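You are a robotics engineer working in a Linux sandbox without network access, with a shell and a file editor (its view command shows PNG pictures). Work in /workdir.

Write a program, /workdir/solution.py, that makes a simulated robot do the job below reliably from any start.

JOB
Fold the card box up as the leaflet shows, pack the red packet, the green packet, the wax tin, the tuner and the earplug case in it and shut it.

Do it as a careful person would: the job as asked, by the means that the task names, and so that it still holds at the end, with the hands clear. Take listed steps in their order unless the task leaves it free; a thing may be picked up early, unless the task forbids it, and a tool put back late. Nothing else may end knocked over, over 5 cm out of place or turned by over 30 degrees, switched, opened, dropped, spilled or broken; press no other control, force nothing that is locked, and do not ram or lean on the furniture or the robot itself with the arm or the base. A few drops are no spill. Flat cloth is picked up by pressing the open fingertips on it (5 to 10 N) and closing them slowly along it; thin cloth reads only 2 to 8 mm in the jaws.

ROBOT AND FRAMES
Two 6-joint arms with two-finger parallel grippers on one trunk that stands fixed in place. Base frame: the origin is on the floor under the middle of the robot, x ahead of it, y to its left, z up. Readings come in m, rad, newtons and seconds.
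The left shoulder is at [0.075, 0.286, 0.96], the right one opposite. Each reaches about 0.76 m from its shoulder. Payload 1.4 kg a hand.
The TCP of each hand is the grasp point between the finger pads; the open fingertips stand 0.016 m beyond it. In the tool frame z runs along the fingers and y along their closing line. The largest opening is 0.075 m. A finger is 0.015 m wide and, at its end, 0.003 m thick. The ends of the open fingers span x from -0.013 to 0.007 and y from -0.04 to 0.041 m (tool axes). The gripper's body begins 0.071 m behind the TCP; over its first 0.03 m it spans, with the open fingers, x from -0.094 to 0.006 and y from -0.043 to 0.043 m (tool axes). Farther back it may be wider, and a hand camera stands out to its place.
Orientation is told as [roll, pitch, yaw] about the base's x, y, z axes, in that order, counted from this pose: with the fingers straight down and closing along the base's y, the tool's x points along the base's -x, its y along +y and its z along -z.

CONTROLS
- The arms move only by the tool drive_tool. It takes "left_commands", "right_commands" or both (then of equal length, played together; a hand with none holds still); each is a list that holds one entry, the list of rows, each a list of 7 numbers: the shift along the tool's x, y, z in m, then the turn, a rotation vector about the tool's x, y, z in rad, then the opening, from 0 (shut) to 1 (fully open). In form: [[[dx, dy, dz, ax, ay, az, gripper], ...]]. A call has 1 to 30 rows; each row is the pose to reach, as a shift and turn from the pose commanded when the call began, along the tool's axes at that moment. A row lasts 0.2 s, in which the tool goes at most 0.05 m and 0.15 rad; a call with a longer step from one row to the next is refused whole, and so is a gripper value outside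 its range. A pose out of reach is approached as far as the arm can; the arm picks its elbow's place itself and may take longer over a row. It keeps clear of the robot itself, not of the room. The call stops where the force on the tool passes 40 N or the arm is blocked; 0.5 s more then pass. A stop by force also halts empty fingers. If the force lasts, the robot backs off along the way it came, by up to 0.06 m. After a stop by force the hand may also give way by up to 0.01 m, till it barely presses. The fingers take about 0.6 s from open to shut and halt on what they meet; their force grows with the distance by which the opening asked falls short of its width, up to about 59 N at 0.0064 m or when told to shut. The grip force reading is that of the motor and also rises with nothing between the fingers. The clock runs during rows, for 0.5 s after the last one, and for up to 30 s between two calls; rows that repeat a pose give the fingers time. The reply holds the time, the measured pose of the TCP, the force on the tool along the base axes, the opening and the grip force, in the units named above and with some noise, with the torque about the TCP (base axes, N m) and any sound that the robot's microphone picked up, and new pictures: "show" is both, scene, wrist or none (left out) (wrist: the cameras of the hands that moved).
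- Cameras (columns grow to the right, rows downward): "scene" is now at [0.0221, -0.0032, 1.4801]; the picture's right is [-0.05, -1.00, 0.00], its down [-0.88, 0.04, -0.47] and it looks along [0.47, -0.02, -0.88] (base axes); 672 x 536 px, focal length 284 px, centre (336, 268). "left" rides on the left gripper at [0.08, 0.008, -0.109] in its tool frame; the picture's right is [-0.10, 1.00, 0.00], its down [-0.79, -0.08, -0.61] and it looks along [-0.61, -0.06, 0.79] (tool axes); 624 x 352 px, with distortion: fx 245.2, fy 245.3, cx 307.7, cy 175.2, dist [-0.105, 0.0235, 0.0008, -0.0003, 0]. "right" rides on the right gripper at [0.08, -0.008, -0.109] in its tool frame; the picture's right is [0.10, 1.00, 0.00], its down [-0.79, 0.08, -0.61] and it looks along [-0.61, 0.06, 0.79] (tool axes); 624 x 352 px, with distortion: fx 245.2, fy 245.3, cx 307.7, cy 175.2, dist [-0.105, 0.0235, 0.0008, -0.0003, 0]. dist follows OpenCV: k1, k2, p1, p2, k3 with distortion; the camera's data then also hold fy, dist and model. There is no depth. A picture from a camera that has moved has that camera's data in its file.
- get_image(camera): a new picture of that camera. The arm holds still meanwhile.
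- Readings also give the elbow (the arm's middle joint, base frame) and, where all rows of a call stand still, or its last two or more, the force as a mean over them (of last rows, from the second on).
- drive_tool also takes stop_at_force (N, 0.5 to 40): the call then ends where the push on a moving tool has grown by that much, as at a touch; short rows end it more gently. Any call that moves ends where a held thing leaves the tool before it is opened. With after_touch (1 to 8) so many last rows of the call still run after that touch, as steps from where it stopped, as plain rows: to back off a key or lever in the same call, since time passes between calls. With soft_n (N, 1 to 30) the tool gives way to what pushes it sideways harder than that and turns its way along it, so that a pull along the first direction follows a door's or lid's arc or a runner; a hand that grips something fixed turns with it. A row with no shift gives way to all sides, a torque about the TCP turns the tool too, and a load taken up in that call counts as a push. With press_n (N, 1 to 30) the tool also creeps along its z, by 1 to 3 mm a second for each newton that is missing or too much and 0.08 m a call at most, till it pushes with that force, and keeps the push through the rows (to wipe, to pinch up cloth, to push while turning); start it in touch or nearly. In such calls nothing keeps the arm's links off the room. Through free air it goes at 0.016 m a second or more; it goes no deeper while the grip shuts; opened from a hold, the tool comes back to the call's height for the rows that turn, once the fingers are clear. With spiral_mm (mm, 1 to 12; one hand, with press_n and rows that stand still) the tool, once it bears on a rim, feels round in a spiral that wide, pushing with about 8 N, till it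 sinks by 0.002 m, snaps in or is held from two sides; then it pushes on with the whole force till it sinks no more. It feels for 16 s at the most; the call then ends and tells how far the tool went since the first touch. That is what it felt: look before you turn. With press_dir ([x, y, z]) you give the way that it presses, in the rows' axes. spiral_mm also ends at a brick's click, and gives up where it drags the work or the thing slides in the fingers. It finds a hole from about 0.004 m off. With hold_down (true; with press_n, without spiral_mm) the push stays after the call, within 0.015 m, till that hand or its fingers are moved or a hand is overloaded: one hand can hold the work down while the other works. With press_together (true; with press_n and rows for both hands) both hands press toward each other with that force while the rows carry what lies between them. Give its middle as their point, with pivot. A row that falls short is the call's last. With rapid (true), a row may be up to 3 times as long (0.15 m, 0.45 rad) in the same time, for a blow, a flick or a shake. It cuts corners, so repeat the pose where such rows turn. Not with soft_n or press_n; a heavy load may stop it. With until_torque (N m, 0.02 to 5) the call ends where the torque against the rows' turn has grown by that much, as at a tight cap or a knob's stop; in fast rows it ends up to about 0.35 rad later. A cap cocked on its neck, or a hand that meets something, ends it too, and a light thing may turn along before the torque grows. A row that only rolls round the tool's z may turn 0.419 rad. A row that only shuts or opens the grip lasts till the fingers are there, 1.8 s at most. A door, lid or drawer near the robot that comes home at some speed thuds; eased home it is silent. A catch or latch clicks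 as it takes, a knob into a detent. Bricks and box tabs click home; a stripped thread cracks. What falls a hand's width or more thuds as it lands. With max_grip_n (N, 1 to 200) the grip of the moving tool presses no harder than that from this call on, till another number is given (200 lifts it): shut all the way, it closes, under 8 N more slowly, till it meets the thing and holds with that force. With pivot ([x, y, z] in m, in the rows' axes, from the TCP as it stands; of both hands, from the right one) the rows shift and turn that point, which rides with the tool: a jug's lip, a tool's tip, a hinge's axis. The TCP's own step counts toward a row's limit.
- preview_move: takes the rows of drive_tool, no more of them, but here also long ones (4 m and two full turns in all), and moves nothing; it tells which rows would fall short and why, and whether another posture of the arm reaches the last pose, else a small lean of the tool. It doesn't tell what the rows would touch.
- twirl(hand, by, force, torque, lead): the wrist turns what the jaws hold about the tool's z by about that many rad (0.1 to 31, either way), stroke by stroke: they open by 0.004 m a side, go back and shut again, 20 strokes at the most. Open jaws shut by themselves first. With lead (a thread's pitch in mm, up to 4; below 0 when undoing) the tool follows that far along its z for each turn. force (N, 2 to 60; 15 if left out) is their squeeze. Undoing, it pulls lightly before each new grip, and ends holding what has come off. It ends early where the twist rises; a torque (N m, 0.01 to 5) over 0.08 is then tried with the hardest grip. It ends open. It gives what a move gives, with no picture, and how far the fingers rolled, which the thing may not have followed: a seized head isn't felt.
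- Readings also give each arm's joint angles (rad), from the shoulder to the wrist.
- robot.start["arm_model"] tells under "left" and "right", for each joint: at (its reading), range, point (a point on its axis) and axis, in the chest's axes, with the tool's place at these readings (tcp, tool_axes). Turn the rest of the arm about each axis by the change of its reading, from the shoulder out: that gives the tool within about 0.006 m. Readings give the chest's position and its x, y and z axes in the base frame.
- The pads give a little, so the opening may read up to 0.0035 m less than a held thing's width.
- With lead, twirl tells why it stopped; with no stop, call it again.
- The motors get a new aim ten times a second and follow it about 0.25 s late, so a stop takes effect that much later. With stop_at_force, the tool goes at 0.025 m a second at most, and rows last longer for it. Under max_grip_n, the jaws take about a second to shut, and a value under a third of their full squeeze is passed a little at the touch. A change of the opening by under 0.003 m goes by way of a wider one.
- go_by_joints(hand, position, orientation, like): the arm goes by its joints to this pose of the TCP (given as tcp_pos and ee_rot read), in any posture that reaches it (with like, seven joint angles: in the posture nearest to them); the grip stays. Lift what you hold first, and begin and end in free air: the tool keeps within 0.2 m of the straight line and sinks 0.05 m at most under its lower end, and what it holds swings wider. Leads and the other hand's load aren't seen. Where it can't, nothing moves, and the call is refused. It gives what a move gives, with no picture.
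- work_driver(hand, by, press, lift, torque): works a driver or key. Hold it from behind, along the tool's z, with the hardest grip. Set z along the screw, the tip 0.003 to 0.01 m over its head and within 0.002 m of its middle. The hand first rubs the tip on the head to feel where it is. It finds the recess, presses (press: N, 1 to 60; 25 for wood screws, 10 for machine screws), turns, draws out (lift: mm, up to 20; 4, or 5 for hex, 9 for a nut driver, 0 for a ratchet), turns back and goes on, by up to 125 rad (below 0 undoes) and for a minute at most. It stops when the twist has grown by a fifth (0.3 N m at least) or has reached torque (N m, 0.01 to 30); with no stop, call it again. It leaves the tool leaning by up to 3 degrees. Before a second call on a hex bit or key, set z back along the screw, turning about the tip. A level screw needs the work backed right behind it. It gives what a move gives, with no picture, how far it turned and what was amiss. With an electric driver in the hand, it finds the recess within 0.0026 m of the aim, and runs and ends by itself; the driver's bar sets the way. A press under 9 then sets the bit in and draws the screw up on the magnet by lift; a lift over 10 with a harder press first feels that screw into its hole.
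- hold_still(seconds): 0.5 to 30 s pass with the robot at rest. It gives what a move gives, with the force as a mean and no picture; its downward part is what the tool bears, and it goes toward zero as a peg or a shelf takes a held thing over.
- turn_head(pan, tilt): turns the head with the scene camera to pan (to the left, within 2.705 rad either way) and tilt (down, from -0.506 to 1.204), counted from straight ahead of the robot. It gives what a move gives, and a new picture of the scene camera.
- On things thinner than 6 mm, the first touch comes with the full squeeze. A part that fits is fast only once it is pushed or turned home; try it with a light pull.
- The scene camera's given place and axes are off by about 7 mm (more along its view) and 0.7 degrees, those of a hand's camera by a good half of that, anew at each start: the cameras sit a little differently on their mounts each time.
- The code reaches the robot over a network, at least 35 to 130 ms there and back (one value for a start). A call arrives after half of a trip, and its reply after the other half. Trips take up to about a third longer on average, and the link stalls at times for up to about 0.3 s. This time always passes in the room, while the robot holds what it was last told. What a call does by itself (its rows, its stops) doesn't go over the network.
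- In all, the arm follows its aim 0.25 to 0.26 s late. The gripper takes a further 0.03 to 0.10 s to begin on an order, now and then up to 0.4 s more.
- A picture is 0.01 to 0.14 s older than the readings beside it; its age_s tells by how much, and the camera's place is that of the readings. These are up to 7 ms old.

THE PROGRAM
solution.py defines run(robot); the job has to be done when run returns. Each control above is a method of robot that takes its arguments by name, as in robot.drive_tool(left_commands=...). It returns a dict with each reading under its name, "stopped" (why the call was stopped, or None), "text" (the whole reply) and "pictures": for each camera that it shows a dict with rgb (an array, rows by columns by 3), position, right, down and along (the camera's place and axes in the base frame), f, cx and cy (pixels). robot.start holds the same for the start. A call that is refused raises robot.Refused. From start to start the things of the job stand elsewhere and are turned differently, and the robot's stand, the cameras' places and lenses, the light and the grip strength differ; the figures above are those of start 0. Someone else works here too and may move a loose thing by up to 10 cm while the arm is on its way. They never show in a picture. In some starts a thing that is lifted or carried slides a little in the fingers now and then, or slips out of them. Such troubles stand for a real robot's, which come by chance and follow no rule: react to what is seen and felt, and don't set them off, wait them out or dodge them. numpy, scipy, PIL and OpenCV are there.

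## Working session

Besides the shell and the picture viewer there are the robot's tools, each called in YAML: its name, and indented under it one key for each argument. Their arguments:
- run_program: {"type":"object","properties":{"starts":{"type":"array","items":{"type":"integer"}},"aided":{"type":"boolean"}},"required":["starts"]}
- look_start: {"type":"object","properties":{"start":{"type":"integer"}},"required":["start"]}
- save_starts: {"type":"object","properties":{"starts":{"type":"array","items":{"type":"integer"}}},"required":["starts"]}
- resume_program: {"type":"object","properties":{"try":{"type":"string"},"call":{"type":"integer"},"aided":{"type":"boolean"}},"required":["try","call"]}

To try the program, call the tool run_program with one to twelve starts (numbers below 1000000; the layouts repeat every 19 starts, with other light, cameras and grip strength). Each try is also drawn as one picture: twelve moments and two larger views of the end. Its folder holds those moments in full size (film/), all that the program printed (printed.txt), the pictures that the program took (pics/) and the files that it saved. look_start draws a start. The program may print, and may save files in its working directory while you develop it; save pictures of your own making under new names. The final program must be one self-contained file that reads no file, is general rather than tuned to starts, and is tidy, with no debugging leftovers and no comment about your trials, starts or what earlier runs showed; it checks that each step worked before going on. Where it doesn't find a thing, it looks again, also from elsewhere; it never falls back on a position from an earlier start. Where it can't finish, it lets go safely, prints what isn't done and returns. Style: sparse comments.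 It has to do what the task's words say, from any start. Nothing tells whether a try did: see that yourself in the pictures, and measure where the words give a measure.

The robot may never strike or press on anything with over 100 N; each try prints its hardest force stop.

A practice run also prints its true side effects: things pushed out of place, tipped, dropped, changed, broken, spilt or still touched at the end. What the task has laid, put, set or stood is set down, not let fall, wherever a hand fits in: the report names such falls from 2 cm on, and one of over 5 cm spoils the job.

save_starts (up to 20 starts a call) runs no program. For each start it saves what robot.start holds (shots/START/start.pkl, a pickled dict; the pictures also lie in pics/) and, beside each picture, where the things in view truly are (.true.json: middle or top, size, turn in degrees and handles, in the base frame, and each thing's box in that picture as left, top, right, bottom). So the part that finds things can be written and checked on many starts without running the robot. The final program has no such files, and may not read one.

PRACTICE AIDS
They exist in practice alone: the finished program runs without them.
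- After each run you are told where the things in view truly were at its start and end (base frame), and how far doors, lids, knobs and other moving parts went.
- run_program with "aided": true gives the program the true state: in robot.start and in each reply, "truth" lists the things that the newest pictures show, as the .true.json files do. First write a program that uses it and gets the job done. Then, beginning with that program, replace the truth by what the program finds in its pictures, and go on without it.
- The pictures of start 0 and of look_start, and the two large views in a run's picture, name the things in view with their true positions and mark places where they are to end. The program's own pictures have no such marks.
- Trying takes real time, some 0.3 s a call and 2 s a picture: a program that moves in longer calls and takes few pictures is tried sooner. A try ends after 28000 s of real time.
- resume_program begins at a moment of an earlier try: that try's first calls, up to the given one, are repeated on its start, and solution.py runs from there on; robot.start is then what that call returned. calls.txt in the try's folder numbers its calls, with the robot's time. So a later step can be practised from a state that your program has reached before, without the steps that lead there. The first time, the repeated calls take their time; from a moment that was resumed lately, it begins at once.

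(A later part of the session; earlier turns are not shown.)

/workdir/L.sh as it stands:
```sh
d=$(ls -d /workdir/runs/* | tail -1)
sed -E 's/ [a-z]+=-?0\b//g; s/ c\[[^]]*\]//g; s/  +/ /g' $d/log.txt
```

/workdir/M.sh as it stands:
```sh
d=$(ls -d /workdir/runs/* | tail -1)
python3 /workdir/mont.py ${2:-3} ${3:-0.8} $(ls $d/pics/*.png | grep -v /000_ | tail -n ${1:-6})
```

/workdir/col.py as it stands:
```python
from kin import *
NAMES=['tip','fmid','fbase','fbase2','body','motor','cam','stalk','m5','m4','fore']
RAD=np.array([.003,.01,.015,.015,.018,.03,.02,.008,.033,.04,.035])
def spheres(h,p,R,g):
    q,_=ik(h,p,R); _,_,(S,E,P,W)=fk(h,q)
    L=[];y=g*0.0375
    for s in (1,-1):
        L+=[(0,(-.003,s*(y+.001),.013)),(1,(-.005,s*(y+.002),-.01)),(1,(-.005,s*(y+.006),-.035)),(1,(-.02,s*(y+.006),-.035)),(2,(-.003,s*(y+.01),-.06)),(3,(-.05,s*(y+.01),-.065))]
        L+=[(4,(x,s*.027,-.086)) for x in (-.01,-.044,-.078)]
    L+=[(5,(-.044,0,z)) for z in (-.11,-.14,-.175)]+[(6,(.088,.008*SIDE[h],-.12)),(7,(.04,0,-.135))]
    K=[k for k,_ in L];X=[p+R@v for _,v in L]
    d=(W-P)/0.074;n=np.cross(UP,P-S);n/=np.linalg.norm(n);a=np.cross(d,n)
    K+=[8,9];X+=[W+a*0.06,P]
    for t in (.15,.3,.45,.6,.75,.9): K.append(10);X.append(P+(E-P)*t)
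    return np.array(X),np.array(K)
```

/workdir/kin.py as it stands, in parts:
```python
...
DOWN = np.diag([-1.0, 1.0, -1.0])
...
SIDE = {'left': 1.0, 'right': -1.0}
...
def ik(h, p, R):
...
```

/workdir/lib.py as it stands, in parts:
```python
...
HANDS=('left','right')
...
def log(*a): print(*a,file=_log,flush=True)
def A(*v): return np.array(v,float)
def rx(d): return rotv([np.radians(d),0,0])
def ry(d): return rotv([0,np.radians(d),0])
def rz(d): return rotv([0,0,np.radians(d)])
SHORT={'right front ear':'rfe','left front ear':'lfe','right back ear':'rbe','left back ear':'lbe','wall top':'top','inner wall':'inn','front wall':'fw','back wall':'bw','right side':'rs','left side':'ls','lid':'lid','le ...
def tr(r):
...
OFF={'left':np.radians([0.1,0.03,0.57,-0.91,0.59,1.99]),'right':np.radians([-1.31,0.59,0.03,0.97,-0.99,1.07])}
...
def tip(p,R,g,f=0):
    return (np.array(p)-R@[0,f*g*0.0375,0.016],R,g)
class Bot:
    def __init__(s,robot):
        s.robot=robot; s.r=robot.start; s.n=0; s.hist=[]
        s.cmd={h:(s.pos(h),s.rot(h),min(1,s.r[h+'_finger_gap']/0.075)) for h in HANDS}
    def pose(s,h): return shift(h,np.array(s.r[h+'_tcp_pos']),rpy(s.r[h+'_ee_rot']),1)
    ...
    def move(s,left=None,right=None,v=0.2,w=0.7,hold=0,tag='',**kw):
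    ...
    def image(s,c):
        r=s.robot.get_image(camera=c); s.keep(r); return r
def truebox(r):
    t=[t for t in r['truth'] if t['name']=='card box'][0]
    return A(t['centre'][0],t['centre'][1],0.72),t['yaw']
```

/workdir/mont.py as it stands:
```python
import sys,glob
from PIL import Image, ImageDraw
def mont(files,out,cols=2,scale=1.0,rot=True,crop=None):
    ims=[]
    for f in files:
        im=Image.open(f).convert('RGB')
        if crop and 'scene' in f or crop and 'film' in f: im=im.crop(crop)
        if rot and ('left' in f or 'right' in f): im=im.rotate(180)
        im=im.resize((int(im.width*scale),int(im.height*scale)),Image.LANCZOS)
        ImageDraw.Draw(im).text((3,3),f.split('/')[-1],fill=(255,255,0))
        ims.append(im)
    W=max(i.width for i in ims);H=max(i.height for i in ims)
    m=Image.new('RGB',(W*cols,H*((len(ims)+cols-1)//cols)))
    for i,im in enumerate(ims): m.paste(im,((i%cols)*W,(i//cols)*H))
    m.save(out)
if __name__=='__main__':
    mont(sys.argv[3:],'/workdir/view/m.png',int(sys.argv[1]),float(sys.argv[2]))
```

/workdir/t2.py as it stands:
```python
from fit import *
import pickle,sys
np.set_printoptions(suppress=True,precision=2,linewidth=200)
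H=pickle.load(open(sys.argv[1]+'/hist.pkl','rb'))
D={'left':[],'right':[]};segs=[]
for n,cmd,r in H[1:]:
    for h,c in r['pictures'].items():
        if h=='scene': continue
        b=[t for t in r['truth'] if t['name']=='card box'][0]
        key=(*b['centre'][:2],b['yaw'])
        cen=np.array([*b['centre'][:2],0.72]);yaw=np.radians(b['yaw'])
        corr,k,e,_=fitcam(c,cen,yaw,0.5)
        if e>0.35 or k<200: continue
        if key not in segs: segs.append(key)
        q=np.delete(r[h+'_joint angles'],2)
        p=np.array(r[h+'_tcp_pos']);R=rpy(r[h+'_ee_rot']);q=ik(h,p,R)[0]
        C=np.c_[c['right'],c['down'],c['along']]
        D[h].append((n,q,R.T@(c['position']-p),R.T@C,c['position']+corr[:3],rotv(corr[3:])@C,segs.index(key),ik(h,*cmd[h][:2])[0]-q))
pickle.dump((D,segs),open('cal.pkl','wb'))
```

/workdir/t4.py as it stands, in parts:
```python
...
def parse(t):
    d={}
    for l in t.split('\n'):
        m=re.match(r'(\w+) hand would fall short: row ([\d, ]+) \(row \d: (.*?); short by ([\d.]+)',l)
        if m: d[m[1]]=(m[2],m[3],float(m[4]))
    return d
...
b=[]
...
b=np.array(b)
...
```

```bash
cd /workdir && cat > t5.py <<'EOF'
exec(open('t4.py').read().split('res={}')[0])
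from scipy.optimize import least_squares
pairs=[];body=[]
def frames(h,p,R,g):
    q,_=ik(h,p,R); _,_,(S,E,P,W)=fk(h,q)
    d=(W-P)/0.074;n=np.cross(UP,P-S);n/=np.linalg.norm(n);a=np.cross(d,n)
    return np.r_[p,R.ravel(),g,SIDE[h],W,a,d,P,E]
for g,P,Q,t in o:
    d=parse(t)
    if any(v[0]!='2' for v in d.values()): continue
    F={}
    for h in P:
        v=Q[h]-P[h][0];L=np.linalg.norm(v);F[h]=frames(h,Q[h]-v*(d[h][2]/L if h in d else 0),P[h][1],g)
    for h in d:
        if 'body' in d[h][1]: body.append(F[h])
    if len(P)==2 and len(d)==2 and all('other' in v[1] for v in d.values()): pairs.append([F['left'],F['right']])
pairs=np.array(pairs);body=np.array(body)
fin=np.array([(-3,1,13,3),(-5,2,-10,10),(-5,6,-35,10),(-20,6,-35,10),(-3,10,-60,15),(-50,10,-65,15)],float)
sym=np.array([(-10,27,-86,18),(-44,27,-86,18),(-78,27,-86,18)],float)
mid=np.array([(-44,0,-110,30),(-44,0,-140,30),(-44,0,-175,30),(88,8,-120,20),(40,4,-135,8)],float)
x0=np.r_[fin.ravel(),sym.ravel(),mid.ravel(),60,0,33,50,-40,25,40,35,140,870,900]
def sph(F,x):
    x=x/1e3;fin=x[:24].reshape(-1,4);sym=x[24:36].reshape(-1,4);mid=x[36:56].reshape(-1,4);e=x[56:]
    p=F[:,:3];R=F[:,3:12].reshape(-1,3,3);g=F[:,12:13];s=F[:,13:14];W,a,d,P,E=[F[:,14+3*i:17+3*i] for i in range(5)]
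    X=[];r=[]
    T=lambda u,v,w: p+R[:,:,0]*u+R[:,:,1]*v+R[:,:,2]*w
    for m in (1,-1):
        for u,v,w,k in fin: X.append(T(u,m*(v+g*.0375),w));r.append(k)
        for u,v,w,k in sym: X.append(T(u,m*v,w));r.append(k)
    for u,v,w,k in mid: X.append(T(u,s*v,w));r.append(k)
    X+=[W+a*e[0]+d*e[1],W+a*e[3]+d*e[4],P];r+=[e[2],e[5],e[6]]
    for t in (.12,.24,.36,.5,.65,.8): X.append(P+(E-P)*t);r.append(e[7])
    return np.stack(X,1),np.array(r)
def f(x):
    a,r=sph(pairs[:,0],x);b,_=sph(pairs[:,1],x)
    D=np.sqrt((a*a).sum(2)[:,:,None]+(b*b).sum(2)[:,None]-2*a@b.transpose(0,2,1))-r[:,None]-r
    X,_=sph(body,x);bx,z0,z1=x[-3:]/1e3
    B=np.hypot(np.maximum(X[...,0]-bx,0),np.maximum(0,np.maximum(z0-X[...,2],X[...,2]-z1)))-r
    return np.r_[D.min((1,2))*1e3,B.min(1)*1e3,(x-x0)*0.15]
r=least_squares(f,x0,loss='soft_l1',f_scale=2,max_nfev=30)
np.set_printoptions(precision=0)
n=len(pairs);print(np.percentile(r.fun[:n],[1,5,25,50,75,95,99]),np.percentile(r.fun[n:n+len(body)],[1,5,25,50,75,95,99]));print(r.x[:56].reshape(-1,4).round().tolist(),r.x[56:])
EOF
python3 t5.py
```

```text
[-17. -12.  -5.   0.   5.  11.  15.] [-11.  -4.  -2.  -0.  -0.   4.  11.]
[[-8.0, 4.0, 8.0, -2.0], [36.0, 29.0, 12.0, 0.0], [8.0, 29.0, -41.0, 0.0], [-56.0, 17.0, -21.0, 4.0], [23.0, 67.0, -65.0, -34.0], [-78.0, 38.0, -58.0, 0.0], [31.0, 61.0, -71.0, 0.0], [-19.0, 116.0, -71.0, -75.0], [-86.0, 27.0, -68.0, 13.0], [-17.0, -37.0, -150.0, -45.0], [-48.0, -0.0, -143.0, 24.0], [-49.0, 1.0, -178.0, 27.0], [103.0, 1.0, -125.0, 2.0], [42.0, -2.0, -126.0, 7.0]] [ 74.   9.  28.  71. -26.  28.  45.  28. 168. 662. 865.]
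```

```bash
cd /workdir
cat >> col.py <<'EOF'
def clear(h,p,R,g=1):
    X,K=spheres(h,p,R,g);r=RAD[K]
    return (np.hypot(np.maximum(X[:,0]-0.168,0),np.maximum(0,X[:,2]-0.865))-r).min(),(X[:,2]-r-0.72)[K>1].min()
EOF
cat > exp_cal.py <<'EOF'
from lib import *
from col import clear
def main(b):
    c,yaw=truebox(b.r)
    rng=np.random.default_rng(1)
    park={h:(A(0.32,0.4*SIDE[h],0.93),rz(0)@DOWN,1) for h in HANDS}
    b.move(**park,show='both')
    for h in HANDS:
        k=0
        while k<14:
            az=np.degrees(np.arctan2(c[1]-0.3*SIDE[h],c[0]-0.06))
            R=rz(az)@ry(rng.uniform(-35,25))@rx(rng.uniform(-35,35))@rz(rng.uniform(-100,100))@DOWN
            look=R@[-0.61,0,0.79]; cam=R@[0.08,0,-0.109]
            if look[2]>-0.55: continue
            z=rng.uniform(0.78,0.86)
            tgt=c+A(*rng.uniform(-0.06,0.06,2),0)
            p=tgt-look*((z+cam[2]-0.72)/-look[2])-cam
            if ik(h,p,R)[1]<0.12 or min(clear(h,p,R))<0.03: continue
            try: b.move(**{h:(p,R,1)},hold=1,show='wrist')
            except RuntimeError: continue
            k+=1
        b.move(**{h:[(b.cmd[h][0]*[1,1,0]+[0,0,0.85],b.cmd[h][1]),park[h]]})
EOF
cp exp_cal.py exp.py
```

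```text
(no output)
```

run_program:
  starts: [8]
  aided: true

```text
start 8: the program ran to its end; ended at 85 s after 31 calls; force stops 0; side effects: none; picture: runs/014_start8/film.png
truly, at the start (base frame, m): card box middle [0.394, 0.086, 0.721], turned -12.0 degrees; red packet middle [0.486, -0.279, 0.734], turned -125.0 degrees; card box inside top [0.395, 0.088, 0.723], turned -12.0 degrees; green packet middle [0.435, -0.352, 0.734], turned -125.0 degrees; wax tin middle [0.43, -0.237, 0.734], turned -125.0 degrees; tuner middle [0.378, -0.311, 0.734], turned -125.0 degrees; earplug case middle [0.348, -0.235, 0.734], turned -125.0 degrees; goods tray middle [0.404, -0.274, 0.726], turned -125.0 degrees; card box left front ear middle [0.262, 0.016, 0.721], turned to -0.0 degrees (shut 90.0, open 0.0); card box left side middle [0.283, 0.11, 0.721], turned to 0.0 degrees (shut 90.0, open 0.0); card box front wall middle [0.374, -0.006, 0.721], turned to -0.0 degrees (shut 90.0, open 0.0); card box wall top middle [0.369, -0.032, 0.721], turned to -0.0 degrees (shut 90.0, open 0.0); card box inner wall middle [0.363, -0.056, 0.721], turned to 0.0 degrees (shut 90.0, open 0.0); card box left back ear middle [0.303, 0.202, 0.721], turned to 0.0 degrees (shut 90.0, open 0.0); card box back wall middle [0.415, 0.178, 0.721], turned to -0.0 degrees (shut 90.0, open 0.0); card box right front ear middle [0.485, -0.033, 0.721], turned to -0.0 degrees (shut 90.0, open 0.0)
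truly, at the end (base frame, m): card box middle [0.394, 0.086, 0.721], turned -12.0 degrees; red packet middle [0.486, -0.279, 0.734], turned -125.0 degrees; card box inside top [0.395, 0.088, 0.723], turned -12.0 degrees; green packet middle [0.435, -0.352, 0.734], turned -125.0 degrees; wax tin middle [0.43, -0.237, 0.734], turned -125.0 degrees; tuner middle [0.378, -0.311, 0.734], turned -125.0 degrees; earplug case middle [0.348, -0.235, 0.734], turned -125.0 degrees; card box left lid wing middle [0.333, 0.29, 0.721], turned to 0.0 degrees (shut 90.0, open 0.0); card box lid flap middle [0.452, 0.347, 0.721], turned to 0.0 degrees (shut 90.0, open 0.0); goods tray middle [0.404, -0.274, 0.726], turned -125.0 degrees; card box lid middle [0.434, 0.265, 0.721], turned to 0.0 degrees (shut 90.0, open 0.0); card box left back ear middle [0.303, 0.202, 0.721], turned to 0.0 degrees (shut 90.0, open 0.0); card box back wall middle [0.415, 0.178, 0.721], turned to -0.0 degrees (shut 90.0, open 0.0); card box right lid wing middle [0.536, 0.245, 0.721], turned to 0.0 degrees (shut 90.0, open 0.0); card box left side middle [0.283, 0.11, 0.721], turned to 0.0 degrees (shut 90.0, open 0.0); card box right back ear middle [0.526, 0.153, 0.721], turned to 0.0 degrees (shut 90.0, open 0.0)
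truly, parts that move: card box left front ear turns from 90 (shut) to 0 (open) degrees: -0 at the start, -0 to -0 on the way, -0 at the end; card box left side turns from 90 (shut) to 0 (open) degrees: 0 at the start, 0 to 0 on the way, 0 at the end; card box front wall turns from 90 (shut) to 0 (open) degrees: -0 at the start, -0 to -0 on the way, -0 at the end; card box wall top turns from 90 (shut) to 0 (open) degrees: -0 at the start, -0 to -0 on the way, -0 at the end; card box inner wall turns from 90 (shut) to 0 (open) degrees: 0 at the start, 0 to 0 on the way, 0 at the end; card box left back ear turns from 90 (shut) to 0 (open) degrees: 0 at the start, 0 to 0 on the way, 0 at the end; card box back wall turns from 90 (shut) to 0 (open) degrees: -0 at the start, -0 to -0 on the way, -0 at the end; card box right front ear turns from 90 (shut) to 0 (open) degrees: -0 at the start, -0 to -0 on the way, -0 at the end
```

```bash
cd /workdir && sed -i "s/for mode in .*/for mode in ('off','flex'):/" t3.py; python3 t2.py runs/014_start8; python3 t3.py
```

```text
left off 14 rms [1.15 1.57 0.91 0.62 0.59 0.74] med [0.87 0.87 0.72 0.38 0.3  0.62] 
  off [-1.59  0.54 -0.52  3.39 -1.5  -1.54] cam [ 2.63  1.88 -1.88] [ 0.06 -0.1   0.06] 
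  flex [ 0. -0. -0.  0.  0. -0.] lash [-0.  0.  0. -0.  0.  0.] [0. 0. 0.]
left flex 14 rms [1.09 1.66 0.65 0.79 0.56 0.65] med [0.7  0.95 0.4  0.73 0.52 0.65] 
  off [-1.8   1.41 -1.46  4.02 -1.66 -1.6 ] cam [ 2.69  1.91 -0.55] [-0.12 -0.    0.06] 
  flex [-0.   -0.35  0.1   0.4   0.41  0.32] lash [-0.  0. -0.  0.  0.  0.] [0. 0. 0.]
right off 12 rms [2.39 2.8  2.11 0.41 0.92 0.79] med [1.97 1.79 1.39 0.33 0.84 0.4 ] 
  off [ 2.11 -1.11  3.58 -7.35  0.7  -1.41] cam [-3.02  5.12 -0.38] [ 0.16 -0.31 -0.32] 
  flex [ 0. -0. -0.  0. -0.  0.] lash [ 0. -0.  0.  0.  0.  0.] [-0.  0.  0.]
right flex 12 rms [2.13 2.3  1.11 0.75 1.32 0.67] med [1.68 1.55 0.84 0.73 0.86 0.54] 
  off [ 2.06 -3.66  3.88 -7.23  0.52 -1.45] cam [-3.9   4.87  2.05] [ 0.26 -0.16 -0.32] 
  flex [0.   0.88 0.32 0.12 0.89 0.63] lash [ 0. -0.  0.  0. -0.  0.] [ 0.  0. -0.]
```

```bash
cd /workdir && python3 - <<'EOF'
s=open('lib.py').read()
s=s.replace("        s.robot=robot;","        if 'start8' in os.getcwd(): OFF.update(left=np.radians([-1.59,0.54,-0.52,3.39,-1.5,-1.54]),right=np.radians([2.11,-1.11,3.58,-7.35,0.7,-1.41]))\n        s.robot=robot;")
s=s.replace("'lid':'lid'","'lid':'lid','lid flap':'flap'")
open('lib.py','w').write(s)
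EOF
cat > exp.py <<'EOF'
from lib import *
def main(b):
    def loc():
        b.c,yaw=truebox(b.r); b.Y=rz(yaw)
    loc()
    B=lambda x,y,z: b.c+b.Y@A(x,y,z)/1e3
    T=lambda lean: b.Y@rx(lean)@DOWN
    b.fing['right']=-1
    P=lambda y,z,l=10: tip(B(0,y,z),T(l),0.8,-1)
    b.move(right=P(-178,60),left=tip(B(0,40,60),T(-5),0),show='both')
    b.move(left=[tip(B(0,40,15),T(-5),0),tip(B(0,40,-14),T(-5),0)],v=0.08)
    b.move(right=[P(-178,10),P(-178,10),P(-178,4),P(-178,-3),P(-165,-3),P(-148,-2)],v=0.1,show='both')
    for a in (2,4,6,9,12,16,20,30,40,50):
        b.move(right=P(-71.5-76*np.cos(np.radians(a)),84*np.sin(np.radians(a))),tag=a,v=0.05)
    b.image('right')
    b.move(right=P(-180,80),hold=3,show='wrist')
    b.move(left=tip(B(0,40,60),T(-5),0))
    loc()
    b.fing={'right':0,'left':1}
    P=lambda y,z,l=-10: tip(B(0,y,z),T(l),0.8,1)
    b.move(left=P(300,60),right=tip(B(0,0,100),T(15),0),show='both')
    b.move(right=[tip(B(0,0,15),T(15),0),tip(B(0,0,-30),T(15),0)],v=0.08)
    b.move(left=[P(298,10),P(298,10),P(298,4),P(298,-3),P(285,-3),P(270,-2)],v=0.1,show='both')
    for a in (1,2,3,4,6,9,12,16,20,30):
        b.move(left=P(71.5+198*np.cos(np.radians(a)),200*np.sin(np.radians(a))),tag=a,v=0.05)
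    b.image('left')
    b.move(left=P(300,100),hold=3,show='wrist')
EOF
```

```text
(no output)
```

run_program:
  starts: [8]
  aided: true

```text
start 8: the program ran to its end; ended at 36 s after 31 calls; force stops 0; side effects: kit box is still touched; picture: runs/015_start8/film.png
truly, at the start (base frame, m): card box middle [0.394, 0.086, 0.721], turned -12.0 degrees; red packet middle [0.486, -0.279, 0.734], turned -125.0 degrees; card box inside top [0.395, 0.088, 0.723], turned -12.0 degrees; green packet middle [0.435, -0.352, 0.734], turned -125.0 degrees; wax tin middle [0.43, -0.237, 0.734], turned -125.0 degrees; tuner middle [0.378, -0.311, 0.734], turned -125.0 degrees; earplug case middle [0.348, -0.235, 0.734], turned -125.0 degrees; goods tray middle [0.404, -0.274, 0.726], turned -125.0 degrees; card box left front ear middle [0.262, 0.016, 0.721], turned to -0.0 degrees (shut 90.0, open 0.0); card box left side middle [0.283, 0.11, 0.721], turned to 0.0 degrees (shut 90.0, open 0.0); card box front wall middle [0.374, -0.006, 0.721], turned to -0.0 degrees (shut 90.0, open 0.0); card box wall top middle [0.369, -0.032, 0.721], turned to -0.0 degrees (shut 90.0, open 0.0); card box inner wall middle [0.363, -0.056, 0.721], turned to 0.0 degrees (shut 90.0, open 0.0); card box left back ear middle [0.303, 0.202, 0.721], turned to 0.0 degrees (shut 90.0, open 0.0); card box back wall middle [0.415, 0.178, 0.721], turned to -0.0 degrees (shut 90.0, open 0.0); card box right front ear middle [0.485, -0.033, 0.721], turned to -0.0 degrees (shut 90.0, open 0.0)
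truly, at the end (base frame, m): card box middle [0.396, 0.088, 0.721], turned -12.0 degrees; card box inside top [0.396, 0.09, 0.723], turned -12.0 degrees; green packet middle [0.435, -0.352, 0.734], turned -125.0 degrees; card box front wall middle [0.376, -0.004, 0.722], turned to 0.3 degrees (shut 90.0, open 0.0); card box back wall middle [0.416, 0.18, 0.722], turned to 0.5 degrees (shut 90.0, open 0.0); card box wall top middle [0.37, -0.029, 0.722], turned to 0.1 degrees (shut 90.0, open 0.0); card box left side middle [0.284, 0.113, 0.722], turned to 0.1 degrees (shut 90.0, open 0.0); card box right side middle [0.507, 0.064, 0.722], turned to 0.1 degrees (shut 90.0, open 0.0); card box lid flap middle [0.453, 0.35, 0.722], turned to 1.0 degrees (shut 90.0, open 0.0); card box inner wall middle [0.365, -0.054, 0.722], turned to 0.1 degrees (shut 90.0, open 0.0); card box left front ear middle [0.264, 0.018, 0.722], turned to 0.1 degrees (shut 90.0, open 0.0); card box right front ear middle [0.487, -0.031, 0.722], turned to 0.1 degrees (shut 90.0, open 0.0); card box lid middle [0.435, 0.267, 0.722], turned to -0.6 degrees (shut 90.0, open 0.0); card box left back ear middle [0.305, 0.204, 0.722], turned to 0.1 degrees (shut 90.0, open 0.0); card box right back ear middle [0.527, 0.155, 0.722], turned to 0.1 degrees (shut 90.0, open 0.0); card box right lid wing middle [0.537, 0.248, 0.722], turned to 0.0 degrees (shut 90.0, open 0.0)
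truly, parts that move: card box left front ear turns from 90 (shut) to 0 (open) degrees: -0 at the start, -0 to 0.1 on the way, 0.1 at the end; card box left side turns from 90 (shut) to 0 (open) degrees: 0 at the start, 0 to 0.1 on the way, 0.1 at the end; card box front wall turns from 90 (shut) to 0 (open) degrees: -0 at the start, -0 to 0.3 on the way, 0.3 at the end; card box wall top turns from 90 (shut) to 0 (open) degrees: -0 at the start, -0 to 0.1 on the way, 0.1 at the end; card box inner wall turns from 90 (shut) to 0 (open) degrees: 0 at the start, 0 to 0.1 on the way, 0.1 at the end; card box left back ear turns from 90 (shut) to 0 (open) degrees: 0 at the start, 0 to 0.1 on the way, 0.1 at the end; card box back wall turns from 90 (shut) to 0 (open) degrees: -0 at the start, -0 to 9.7 on the way, 0.5 at the end; card box right front ear turns from 90 (shut) to 0 (open) degrees: -0 at the start, -0 to 0.1 on the way, 0.1 at the end
```

```bash
cd /workdir && bash L.sh; bash M.sh 2 2 1 2>/dev/null
```

```text
1 l(0.3,39.2,61.8) F(-6,2,0) g0 r(-0.7,-181.8,59.2) F(-4,-3,-0) g60 B394,86,1,-12,0 
2 l(2.8,39.8,2.1) F(2,-0,6) g0 B394,86,1,-12,0 
3 r(0.2,-148.2,-1.5) F(-2,-3,0) g60 B394,86,1,-12,0 
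4 2 r(-1.5,-149.9,-0.2) F(-1,-1,-0) g60 B394,86,1,-12,0 
5 4 r(-1.9,-150.1,3.3) F(-0,0,-1) g60 B394,86,1,-12,0 
6 6 r(-0.7,-149.2,5.4) F(-0,-0,-0) g60 B394,86,1,-12,0 
7 9 r(-1.5,-149.7,9.5) F(0,0,-2) g60 B394,86,1,-12,0 
8 12 r(-1.2,-149.0,13.6) F(1,-1,-1) g60 B394,86,1,-12,0 
9 16 r(-0.6,-147.5,20.4) F(1,-1,0) g60 B394,86,1,-12,0 
10 20 r(-2.3,-145.0,25.8) F(-1,-1,-1) g60 B394,86,1,-12,0 
11 30 r(-1.9,-139.7,38.0) F(-1,-1,-1) g60 B394,86,1,-12,0 
12 40 r(-2.6,-133.1,50.2) F(-1,-1,-0) g60 B394,86,1,-12,0 
13 50 r(-0.6,-121.8,63.8) F(-1,-3,-1) g60 B394,86,1,-12,0 
15 r(0.1,-179.9,79.4) F(1,2,0) g60 B394,86,1,-12,0 
16 l(-0.9,40.0,56.9) F(-1,-0,-2) g0 B394,86,1,-12,0 
17 l(0.3,301.0,61.3) F(-3,-1,0) g61 r(-0.9,-1.3,102.1) F(5,4,-1) g0 B394,86,1,-12,0 
18 r(-0.2,5.0,-2.1) F(-4,-5,9) g0 B396,88,1,-12,0 
19 l(0.5,290.5,0.2) F(2,6,0) g61 B396,88,1,-12,0 
20 1 l(-0.0,290.2,1.8) F(2,5,-1) g61 B396,88,1,-12,0 
21 2 l(-0.2,290.2,5.0) F(-0,3,-1) g61 B396,88,1,-12,0 lid=1 bw=1 
22 3 l(0.3,290.0,8.7) F(-2,4,-3) g61 B396,88,1,-12,0 lid=1 bw=1 
23 4 l(-0.1,289.8,12.1) F(0,4,-1) g61 B396,88,1,-12,0 lid=2 bw=2 
24 6 l(0.0,289.1,21.1) F(1,4,-0) g61 B396,88,1,-12,0 lid=3 bw=3 
25 9 l(-0.0,288.5,29.7) F(2,4,-0) g61 B396,88,1,-12,0 lid=4 bw=4 
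26 12 l(0.2,286.6,39.8) F(0,4,-0) g61 B396,88,1,-12,0 lid=6 bw=6 
27 16 l(0.4,283.6,53.6) F(-1,4,-1) g61 B396,88,1,-12,0 flap=1 lid=8 bw=8 
28 20 l(0.5,279.5,67.1) F(-0,3,-0) g61 B396,88,1,-12,0 flap=1 lid=10 bw=10 
29 30 l(0.3,246.1,97.0) F(1,1,-1) g61 B396,88,1,-12,0 lid=-1 flap=1 
31 l(-0.5,304.9,101.3) F(-2,-1,-2) g61 B396,88,1,-12,0 flap=1 lid=-1 
```

```bash
cd /workdir
cat > exp.py <<'EOF'
from lib import *
def ang(b,n): return [t['now'] for t in b.r['truth'] if t['name']=='card box '+n][0]
def main(b):
    def loc():
        b.c,yaw=truebox(b.r); b.Y=rz(yaw)
    loc()
    B=lambda x,y,z: b.c+b.Y@A(x,y,z)/1e3
    T=lambda lean,roll=90: b.Y@ry(lean)@rz(roll)@DOWN
    h,o,s='left','right',-1
    b.move(left=tip(B(-160,0,70),T(0),1),right=tip(B(80,0,70),T(20),0),show='both')
    b.move(right=[tip(B(80,0,15),T(20),0),tip(B(80,0,-45),T(20),0)],v=0.08)
    def flatten():
        b.move(left=tip(B(-160,0,60),T(-10),0))
        if ang(b,'left side')>1.5:
            b.move(left=[tip(B(-110,0,70),T(-10),0),tip(B(-130,0,-3),T(-10),0),tip(B(-150,0,50),T(-10),0)],v=0.1,tag='flat')
    for lean,pre,g,roll in ((9,20,1,90),(10,10,1,90),(15,20,1,90),(15,40,1,90),(22,40,1,90),(20,25,0,90),(0,25,0,90),(5,25,0,0),(20,25,0,0),(35,18,0,0),(12,25,1,45)):
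        loc()
        R=T(s*lean,roll); b.fing={h:-s,o:0}
        P=lambda x,z: tip(B(s*x,0,z),R,g,-s)
        b.move(left=[P(150,50),P(148,10),P(148,10),P(148,4),P(148,0),P(132,0),P(136-pre,0)],v=0.1)
        o_=[]
        for z in range(2,50,2):
            b.move(left=P(136-pre,z),hold=2)
            p,Rm=b.pose(h);t=(p+Rm@[0,g*.0375,.016]-b.c)@b.Y*1e3;F=b.r['left_mean force']@b.Y
            o_.append(f"[{t[0]:.1f},{t[2]:.1f} F{F[0]:.1f},{F[2]:.1f} a{ang(b,'left side'):.1f}]")
            if t[0]>-130 and ang(b,'left side')<10: break
            l=np.degrees(np.arcsin((Rm[:,2]@b.Y)[0]))
        log('S',lean,pre,g,roll,f'{l:.0f}',o_[0],*o_[-4:])
        flatten()
EOF
```

```text
(no output)
```

run_program:
  starts: [1]
  aided: true

```text
start 1: the program ran to its end; ended at 165 s after 112 calls; force stops 1, the hardest at 40 N; side effects: kit box is still touched; picture: runs/016_start1/film.png
truly, at the start (base frame, m): card box middle [0.341, 0.06, 0.721], turned -71.0 degrees; red packet middle [0.331, -0.21, 0.734], turned 15.0 degrees; card box inside top [0.343, 0.061, 0.723], turned -71.0 degrees; green packet middle [0.417, -0.188, 0.734], turned 15.0 degrees; wax tin middle [0.347, -0.278, 0.734], turned 15.0 degrees; tuner middle [0.434, -0.256, 0.734], turned 15.0 degrees; earplug case middle [0.407, -0.333, 0.734], turned 15.0 degrees; card box front wall middle [0.252, 0.03, 0.721], turned to -0.0 degrees (shut 90.0, open 0.0); card box wall top middle [0.228, 0.021, 0.721], turned to -0.0 degrees (shut 90.0, open 0.0); card box inner wall middle [0.204, 0.013, 0.721], turned to 0.0 degrees (shut 90.0, open 0.0); card box right front ear middle [0.287, -0.079, 0.721], turned to -0.0 degrees (shut 90.0, open 0.0); card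 box right side middle [0.378, -0.048, 0.721], turned to 0.0 degrees (shut 90.0, open 0.0); card box left front ear middle [0.213, 0.137, 0.721], turned to -0.0 degrees (shut 90.0, open 0.0); card box left side middle [0.305, 0.168, 0.721], turned to 0.0 degrees (shut 90.0, open 0.0); goods tray middle [0.39, -0.267, 0.726], turned 15.0 degrees; card box back wall middle [0.431, 0.091, 0.721], turned to -0.0 degrees (shut 90.0, open 0.0)
truly, at the end (base frame, m): card box middle [0.341, 0.064, 0.721], turned -71.0 degrees; red packet middle [0.331, -0.21, 0.734], turned 15.0 degrees; card box inside top [0.343, 0.064, 0.723], turned -71.0 degrees; green packet middle [0.417, -0.188, 0.734], turned 15.0 degrees; wax tin middle [0.347, -0.278, 0.734], turned 15.0 degrees; tuner middle [0.434, -0.256, 0.734], turned 15.0 degrees; card box right side middle [0.379, -0.044, 0.722], turned to 1.3 degrees (shut 90.0, open 0.0); card box right back ear middle [0.467, -0.012, 0.722], turned to 0.1 degrees (shut 90.0, open 0.0); card box right front ear middle [0.288, -0.076, 0.722], turned to 0.0 degrees (shut 90.0, open 0.0); card box left side middle [0.303, 0.171, 0.722], turned to -0.0 degrees (shut 90.0, open 0.0); card box back wall middle [0.43, 0.095, 0.722], turned to 0.8 degrees (shut 90.0, open 0.0); card box front wall middle [0.252, 0.032, 0.722], turned to 0.0 degrees (shut 90.0, open 0.0); card box left back ear middle [0.391, 0.202, 0.722], turned to 0.2 degrees (shut 90.0, open 0.0); card box wall top middle [0.228, 0.024, 0.722], turned to -0.0 degrees (shut 90.0, open 0.0); card box left front ear middle [0.212, 0.139, 0.722], turned to 0.1 degrees (shut 90.0, open 0.0); card box inner wall middle [0.204, 0.015, 0.722], turned to -0.0 degrees (shut 90.0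, open 0.0)
truly, parts that move: card box front wall turns from 90 (shut) to 0 (open) degrees: -0 at the start, -0 to 0.1 on the way, 0 at the end; card box wall top turns from 90 (shut) to 0 (open) degrees: -0 at the start, -0 to -0 on the way, -0 at the end; card box inner wall turns from 90 (shut) to 0 (open) degrees: 0 at the start, 0 to 0 on the way, -0 at the end; card box right front ear turns from 90 (shut) to 0 (open) degrees: -0 at the start, -0 to -0 on the way, 0 at the end; card box right side turns from 90 (shut) to 0 (open) degrees: 0 at the start, 0 to 2.7 on the way, 1.3 at the end; card box left front ear turns from 90 (shut) to 0 (open) degrees: -0 at the start, -0.1 to 0.1 on the way, 0.1 at the end; card box left side turns from 90 (shut) to 0 (open) degrees: 0 at the start, -0.1 to 5.9 on the way, -0 at the end; card box back wall turns from 90 (shut) to 0 (open) degrees: -0 at the start, -0 to 1.2 on the way, 0.8 at the end
```

```bash
cd /workdir && bash L.sh | grep -E "^S|ERR|stop"
```

```text
S 9 20 1 90 5 [-135.0,-0.8 F-2.8,-1.4 a0.6] [-135.0,-0.8 F-2.8,-1.4 a0.6] [-134.9,0.4 F-3.8,-2.0 a1.9] [-135.0,1.4 F-1.7,-2.5 a3.0] [-123.0,5.1 F-0.6,-1.9 a1.2]
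S 10 10 1 90 9 [-134.9,0.5 F-1.8,-1.8 a0.9] [-134.9,1.0 F-1.8,-2.1 a0.9] [-132.5,4.0 F-0.2,-1.7 a0.9] [-131.6,5.1 F-0.6,-2.1 a0.9] [-129.5,7.6 F0.4,-1.7 a0.9]
S 15 20 1 90 11 [-134.6,-0.9 F-4.9,-0.2 a0.5] [-134.5,-0.8 F-2.7,-2.1 a0.5] [-134.4,-0.3 F-3.8,-1.9 a1.0] [-134.7,1.4 F-2.2,-2.6 a2.4] [-121.6,8.1 F-0.4,-2.2 a1.4]
S 15 40 1 90 11 [-104.1,1.8 F-2.2,0.3 a-0.0] [-104.1,1.8 F-2.2,0.3 a-0.0]
S 22 40 1 90 14 [-134.1,-1.4 F-9.7,7.1 a-0.1] [-133.6,9.5 F-6.6,-2.9 a5.3] [-133.3,12.3 F-6.2,-3.0 a5.9] [-133.1,14.2 F-6.2,-3.4 a5.9] [-102.9,23.2 F-2.0,-2.0 a0.3]
S 20 25 0 90 15 [-135.4,0.9 F-9.9,8.5 a-0.1] [-134.7,1.3 F-8.8,4.9 a-0.1] [-134.7,1.4 F-7.9,2.5 a-0.1] [-134.7,1.7 F-5.1,0.4 a-0.0] [-116.9,7.7 F-0.3,-1.3 a-0.0]
S 0 25 0 90 15 [-115.0,2.2 F-0.9,-0.1 a-0.0] [-115.0,2.2 F-0.9,-0.1 a-0.0]
S 5 25 0 0 15 [-116.2,2.2 F-0.2,-0.4 a-0.0] [-116.2,2.2 F-0.2,-0.4 a-0.0]
S 20 25 0 0 16 [-138.0,0.7 F-6.1,3.3 a-0.1] [-138.0,0.7 F-6.1,3.3 a-0.1] [-136.7,1.0 F-3.6,0.8 a-0.1] [-132.6,2.2 F-4.1,0.2 a-0.0] [-119.6,4.8 F-0.8,-1.6 a-0.0]
61 l(-145.8,2.6,2.9) F(0,0,-0) g0 B341,63,2,-71,0 rs=1 bw=1 stopped in row 20 (left hand): the force on the tool passed its limit at 40 N (the readings are from after the stop); the commanded pose is now the measured one
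S 35 18 0 0 35 [-146.4,3.6 F0.1,-2.2 a-0.0] [-146.3,44.1 F-0.1,-2.5 a-0.0] [-146.0,46.9 F-0.3,-2.0 a-0.0] [-146.6,48.8 F0.4,-2.6 a-0.0] [-147.1,50.3 F0.9,-2.5 a-0.0]
S 12 25 1 45 12 [-140.0,5.3 F-1.0,-1.2 a-0.0] [-139.6,44.8 F0.0,-2.1 a-0.0] [-139.3,46.8 F-0.4,-1.2 a-0.0] [-139.2,48.0 F-0.2,-1.4 a-0.0] [-139.5,50.4 F0.4,-1.2 a-0.0]
```

```bash
cd /workdir
cat > exp.py <<'EOF'
from lib import *
def main(b):
    def loc():
        b.c,yaw=truebox(b.r); b.Y=rz(yaw)
    loc()
    B=lambda x,y,z: b.c+b.Y@A(x,y,z)/1e3
    T=lambda lean: b.Y@rx(lean)@DOWN
    b.fing['right']=-1
    def tz(h):
        p,R=b.pose(h);return (p+R@[0,b.fing[h]*b.r[h+'_finger_gap']/2,.016])[2]*1e3-720
    b.move(left=(A(0.3,0.45,0.9),DOWN,0),right=(A(0.3,-0.35,0.9),DOWN,1),show='scene')
    b.move(left=[tip(B(0,55,60),T(-25),0),tip(B(0,55,15),T(-25),0)])
    b.move(left=tip(B(0,55,-25),T(-25),0),v=0.08)
    for x,e,hy in ((-110,-126.5,-68.5),(0,-166,-71.5)):
        loc();z0=0
        P=lambda y,z,l=15: tip(B(x,y,z+z0),T(l),1,-1)
        b.move(right=[P(e-12,60),P(e-12,10),P(e-12,10),P(e-12,2),P(e-12,-9)],v=0.15)
        z0=tz('right')
        b.move(right=[P(e,-1),P(e+25,-2)],v=0.1)
        for z in (5,10,15,20,25,30,40):
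            b.move(right=P(e+25+z*z/2/(hy-e),z),tag=z,v=0.05)
        b.move(right=[P(e,70),P(e-12,70,35),P(e-12,10,35),P(e-12,10,35),P(e-12,-2,35)],v=0.15)
        z0=tz('right')
        b.move(right=[P(e-6,1,35),P(e+6,1,35)],v=0.05)
        b.move(right=[P(e+16,2,35)],v=0.05)
        if x: b.move(right=[P(e-15,10,35),P(e-15,60,35)])
    for y,z in ((-135,10),(-115,20),(-95,30),(-80,33),(-140,30),(-70,33),(-140,33),(-55,33),(-140,33)):
        b.move(right=P(y,z,45),v=0.05,tag=(y,z))
    b.image('right')
EOF
```

```text
(no output)
```

run_program:
  starts: [8]
  aided: true

```text
start 8: the program ran to its end; ended at 21 s after 13 calls; force stops 0; side effects: kit box is still touched; picture: runs/017_start8/film.png
truly, at the start (base frame, m): card box middle [0.394, 0.086, 0.721], turned -12.0 degrees; red packet middle [0.486, -0.279, 0.734], turned -125.0 degrees; card box inside top [0.395, 0.088, 0.723], turned -12.0 degrees; green packet middle [0.435, -0.352, 0.734], turned -125.0 degrees; wax tin middle [0.43, -0.237, 0.734], turned -125.0 degrees; tuner middle [0.378, -0.311, 0.734], turned -125.0 degrees; earplug case middle [0.348, -0.235, 0.734], turned -125.0 degrees; goods tray middle [0.404, -0.274, 0.726], turned -125.0 degrees; card box left front ear middle [0.262, 0.016, 0.721], turned to -0.0 degrees (shut 90.0, open 0.0); card box left side middle [0.283, 0.11, 0.721], turned to 0.0 degrees (shut 90.0, open 0.0); card box front wall middle [0.374, -0.006, 0.721], turned to -0.0 degrees (shut 90.0, open 0.0); card box wall top middle [0.369, -0.032, 0.721], turned to -0.0 degrees (shut 90.0, open 0.0); card box inner wall middle [0.363, -0.056, 0.721], turned to 0.0 degrees (shut 90.0, open 0.0); card box left back ear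 middle [0.303, 0.202, 0.721], turned to 0.0 degrees (shut 90.0, open 0.0); card box back wall middle [0.415, 0.178, 0.721], turned to -0.0 degrees (shut 90.0, open 0.0); card box right front ear middle [0.485, -0.033, 0.721], turned to -0.0 degrees (shut 90.0, open 0.0)
truly, at the end (base frame, m): card box middle [0.395, 0.085, 0.721], turned -12.0 degrees; red packet middle [0.486, -0.279, 0.734], turned -125.0 degrees; card box inside top [0.395, 0.087, 0.723], turned -12.0 degrees; green packet middle [0.435, -0.352, 0.734], turned -125.0 degrees; wax tin middle [0.43, -0.237, 0.734], turned -125.0 degrees; tuner middle [0.378, -0.311, 0.734], turned -125.0 degrees; earplug case middle [0.348, -0.235, 0.734], turned -125.0 degrees; card box back wall middle [0.415, 0.178, 0.721], turned to 0.0 degrees (shut 90.0, open 0.0); card box left front ear middle [0.263, 0.015, 0.722], turned to -0.0 degrees (shut 90.0, open 0.0); card box right back ear middle [0.526, 0.153, 0.722], turned to 0.1 degrees (shut 90.0, open 0.0); card box right side middle [0.506, 0.061, 0.722], turned to 0.0 degrees (shut 90.0, open 0.0); card box lid middle [0.434, 0.265, 0.722], turned to -0.0 degrees (shut 90.0, open 0.0); card box left side middle [0.283, 0.11, 0.722], turned to 0.0 degrees (shut 90.0, open 0.0); card box left back ear middle [0.303, 0.201, 0.722], turned to 0.1 degrees (shut 90.0, open 0.0); card box wall top middle [0.369, -0.032, 0.722], turned to -0.0 degrees (shut 90.0, open 0.0); card box front wall middle [0.374, -0.007, 0.722], turned to -0.0 degrees (shut 90.0, open 0.0)
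truly, parts that move: card box left front ear turns from 90 (shut) to 0 (open) degrees: -0 at the start, -0 to -0 on the way, -0 at the end; card box left side turns from 90 (shut) to 0 (open) degrees: 0 at the start, 0 to 0 on the way, 0 at the end; card box front wall turns from 90 (shut) to 0 (open) degrees: -0 at the start, -0 to -0 on the way, -0 at the end; card box wall top turns from 90 (shut) to 0 (open) degrees: -0 at the start, -0 to -0 on the way, -0 at the end; card box inner wall turns from 90 (shut) to 0 (open) degrees: 0 at the start, 0 to 0 on the way, -0 at the end; card box left back ear turns from 90 (shut) to 0 (open) degrees: 0 at the start, 0 to 0.1 on the way, 0.1 at the end; card box back wall turns from 90 (shut) to 0 (open) degrees: -0 at the start, -0 to 0.1 on the way, 0 at the end; card box right front ear turns from 90 (shut) to 0 (open) degrees: -0 at the start, -0 to -0 on the way, -0 at the end
```

```bash
cd /workdir && bash L.sh; bash M.sh 1 1 1 2>/dev/null
```

```text
1 l(-167.9,334.5,163.9) F(-3,-2,-1) g0 r(7.5,-481.8,166.0) F(-1,1,-1) g75 B394,86,1,-12,0 
2 l(2.2,55.6,20.3) F(-5,-0,3) g0 B394,86,1,-12,0 
3 l(0.9,53.6,0.8) F(-5,3,11) g0 B394,86,1,-12,0 
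4 r(-110.2,-135.3,-0.9) F(-0,-0,2) g75 B394,86,1,-12,0 
5 r(-110.3,-102.4,-0.5) F(-1,-2,0) g75 B395,86,1,-12,0 
6 5 r(-111.8,-104.0,1.6) F(0,0,-1) g75 B395,86,1,-12,0 
7 10 r(-111.2,-102.9,6.9) F(1,0,-1) g75 B395,86,1,-12,0 
8 15 r(-110.8,-103.0,11.5) F(-0,-3,-1) g75 B395,86,1,-12,0 
9 20 r(-111.0,-101.2,16.3) F(2,2,-1) g75 B395,86,1,-12,0 
10 25 r(-110.6,-99.3,20.5) F(-0,-0,-1) g75 B395,86,1,-12,0 
11 30 r(-110.3,-97.1,25.8) F(-0,-1,-1) g75 B395,86,1,-12,0 
12 40 r(-111.0,-90.7,35.7) F(-1,-1,-0) g75 B395,86,1,-12,0 
13 r(-115.8,-132.6,17.8) F(0,-1,3) g75 B395,85,1,-12,0 right hand out of reach, approached as far as the arm can: row 10 (row 10: the arm would meet the robot's body; short by 0.011 m and 0.0 rad)
ERR 574, 0.112, -0.259]
right_wrist_force: [0.0, -1.5, 3.2]
right_wrist_torque: [-0.02, 0.38, 0.17]
right_finger_gap: 0.0749
right_gripper_force: 0.1
right_joint angles: [0.67, 0.511, 0.0, 2.344, -0.14, 1
```

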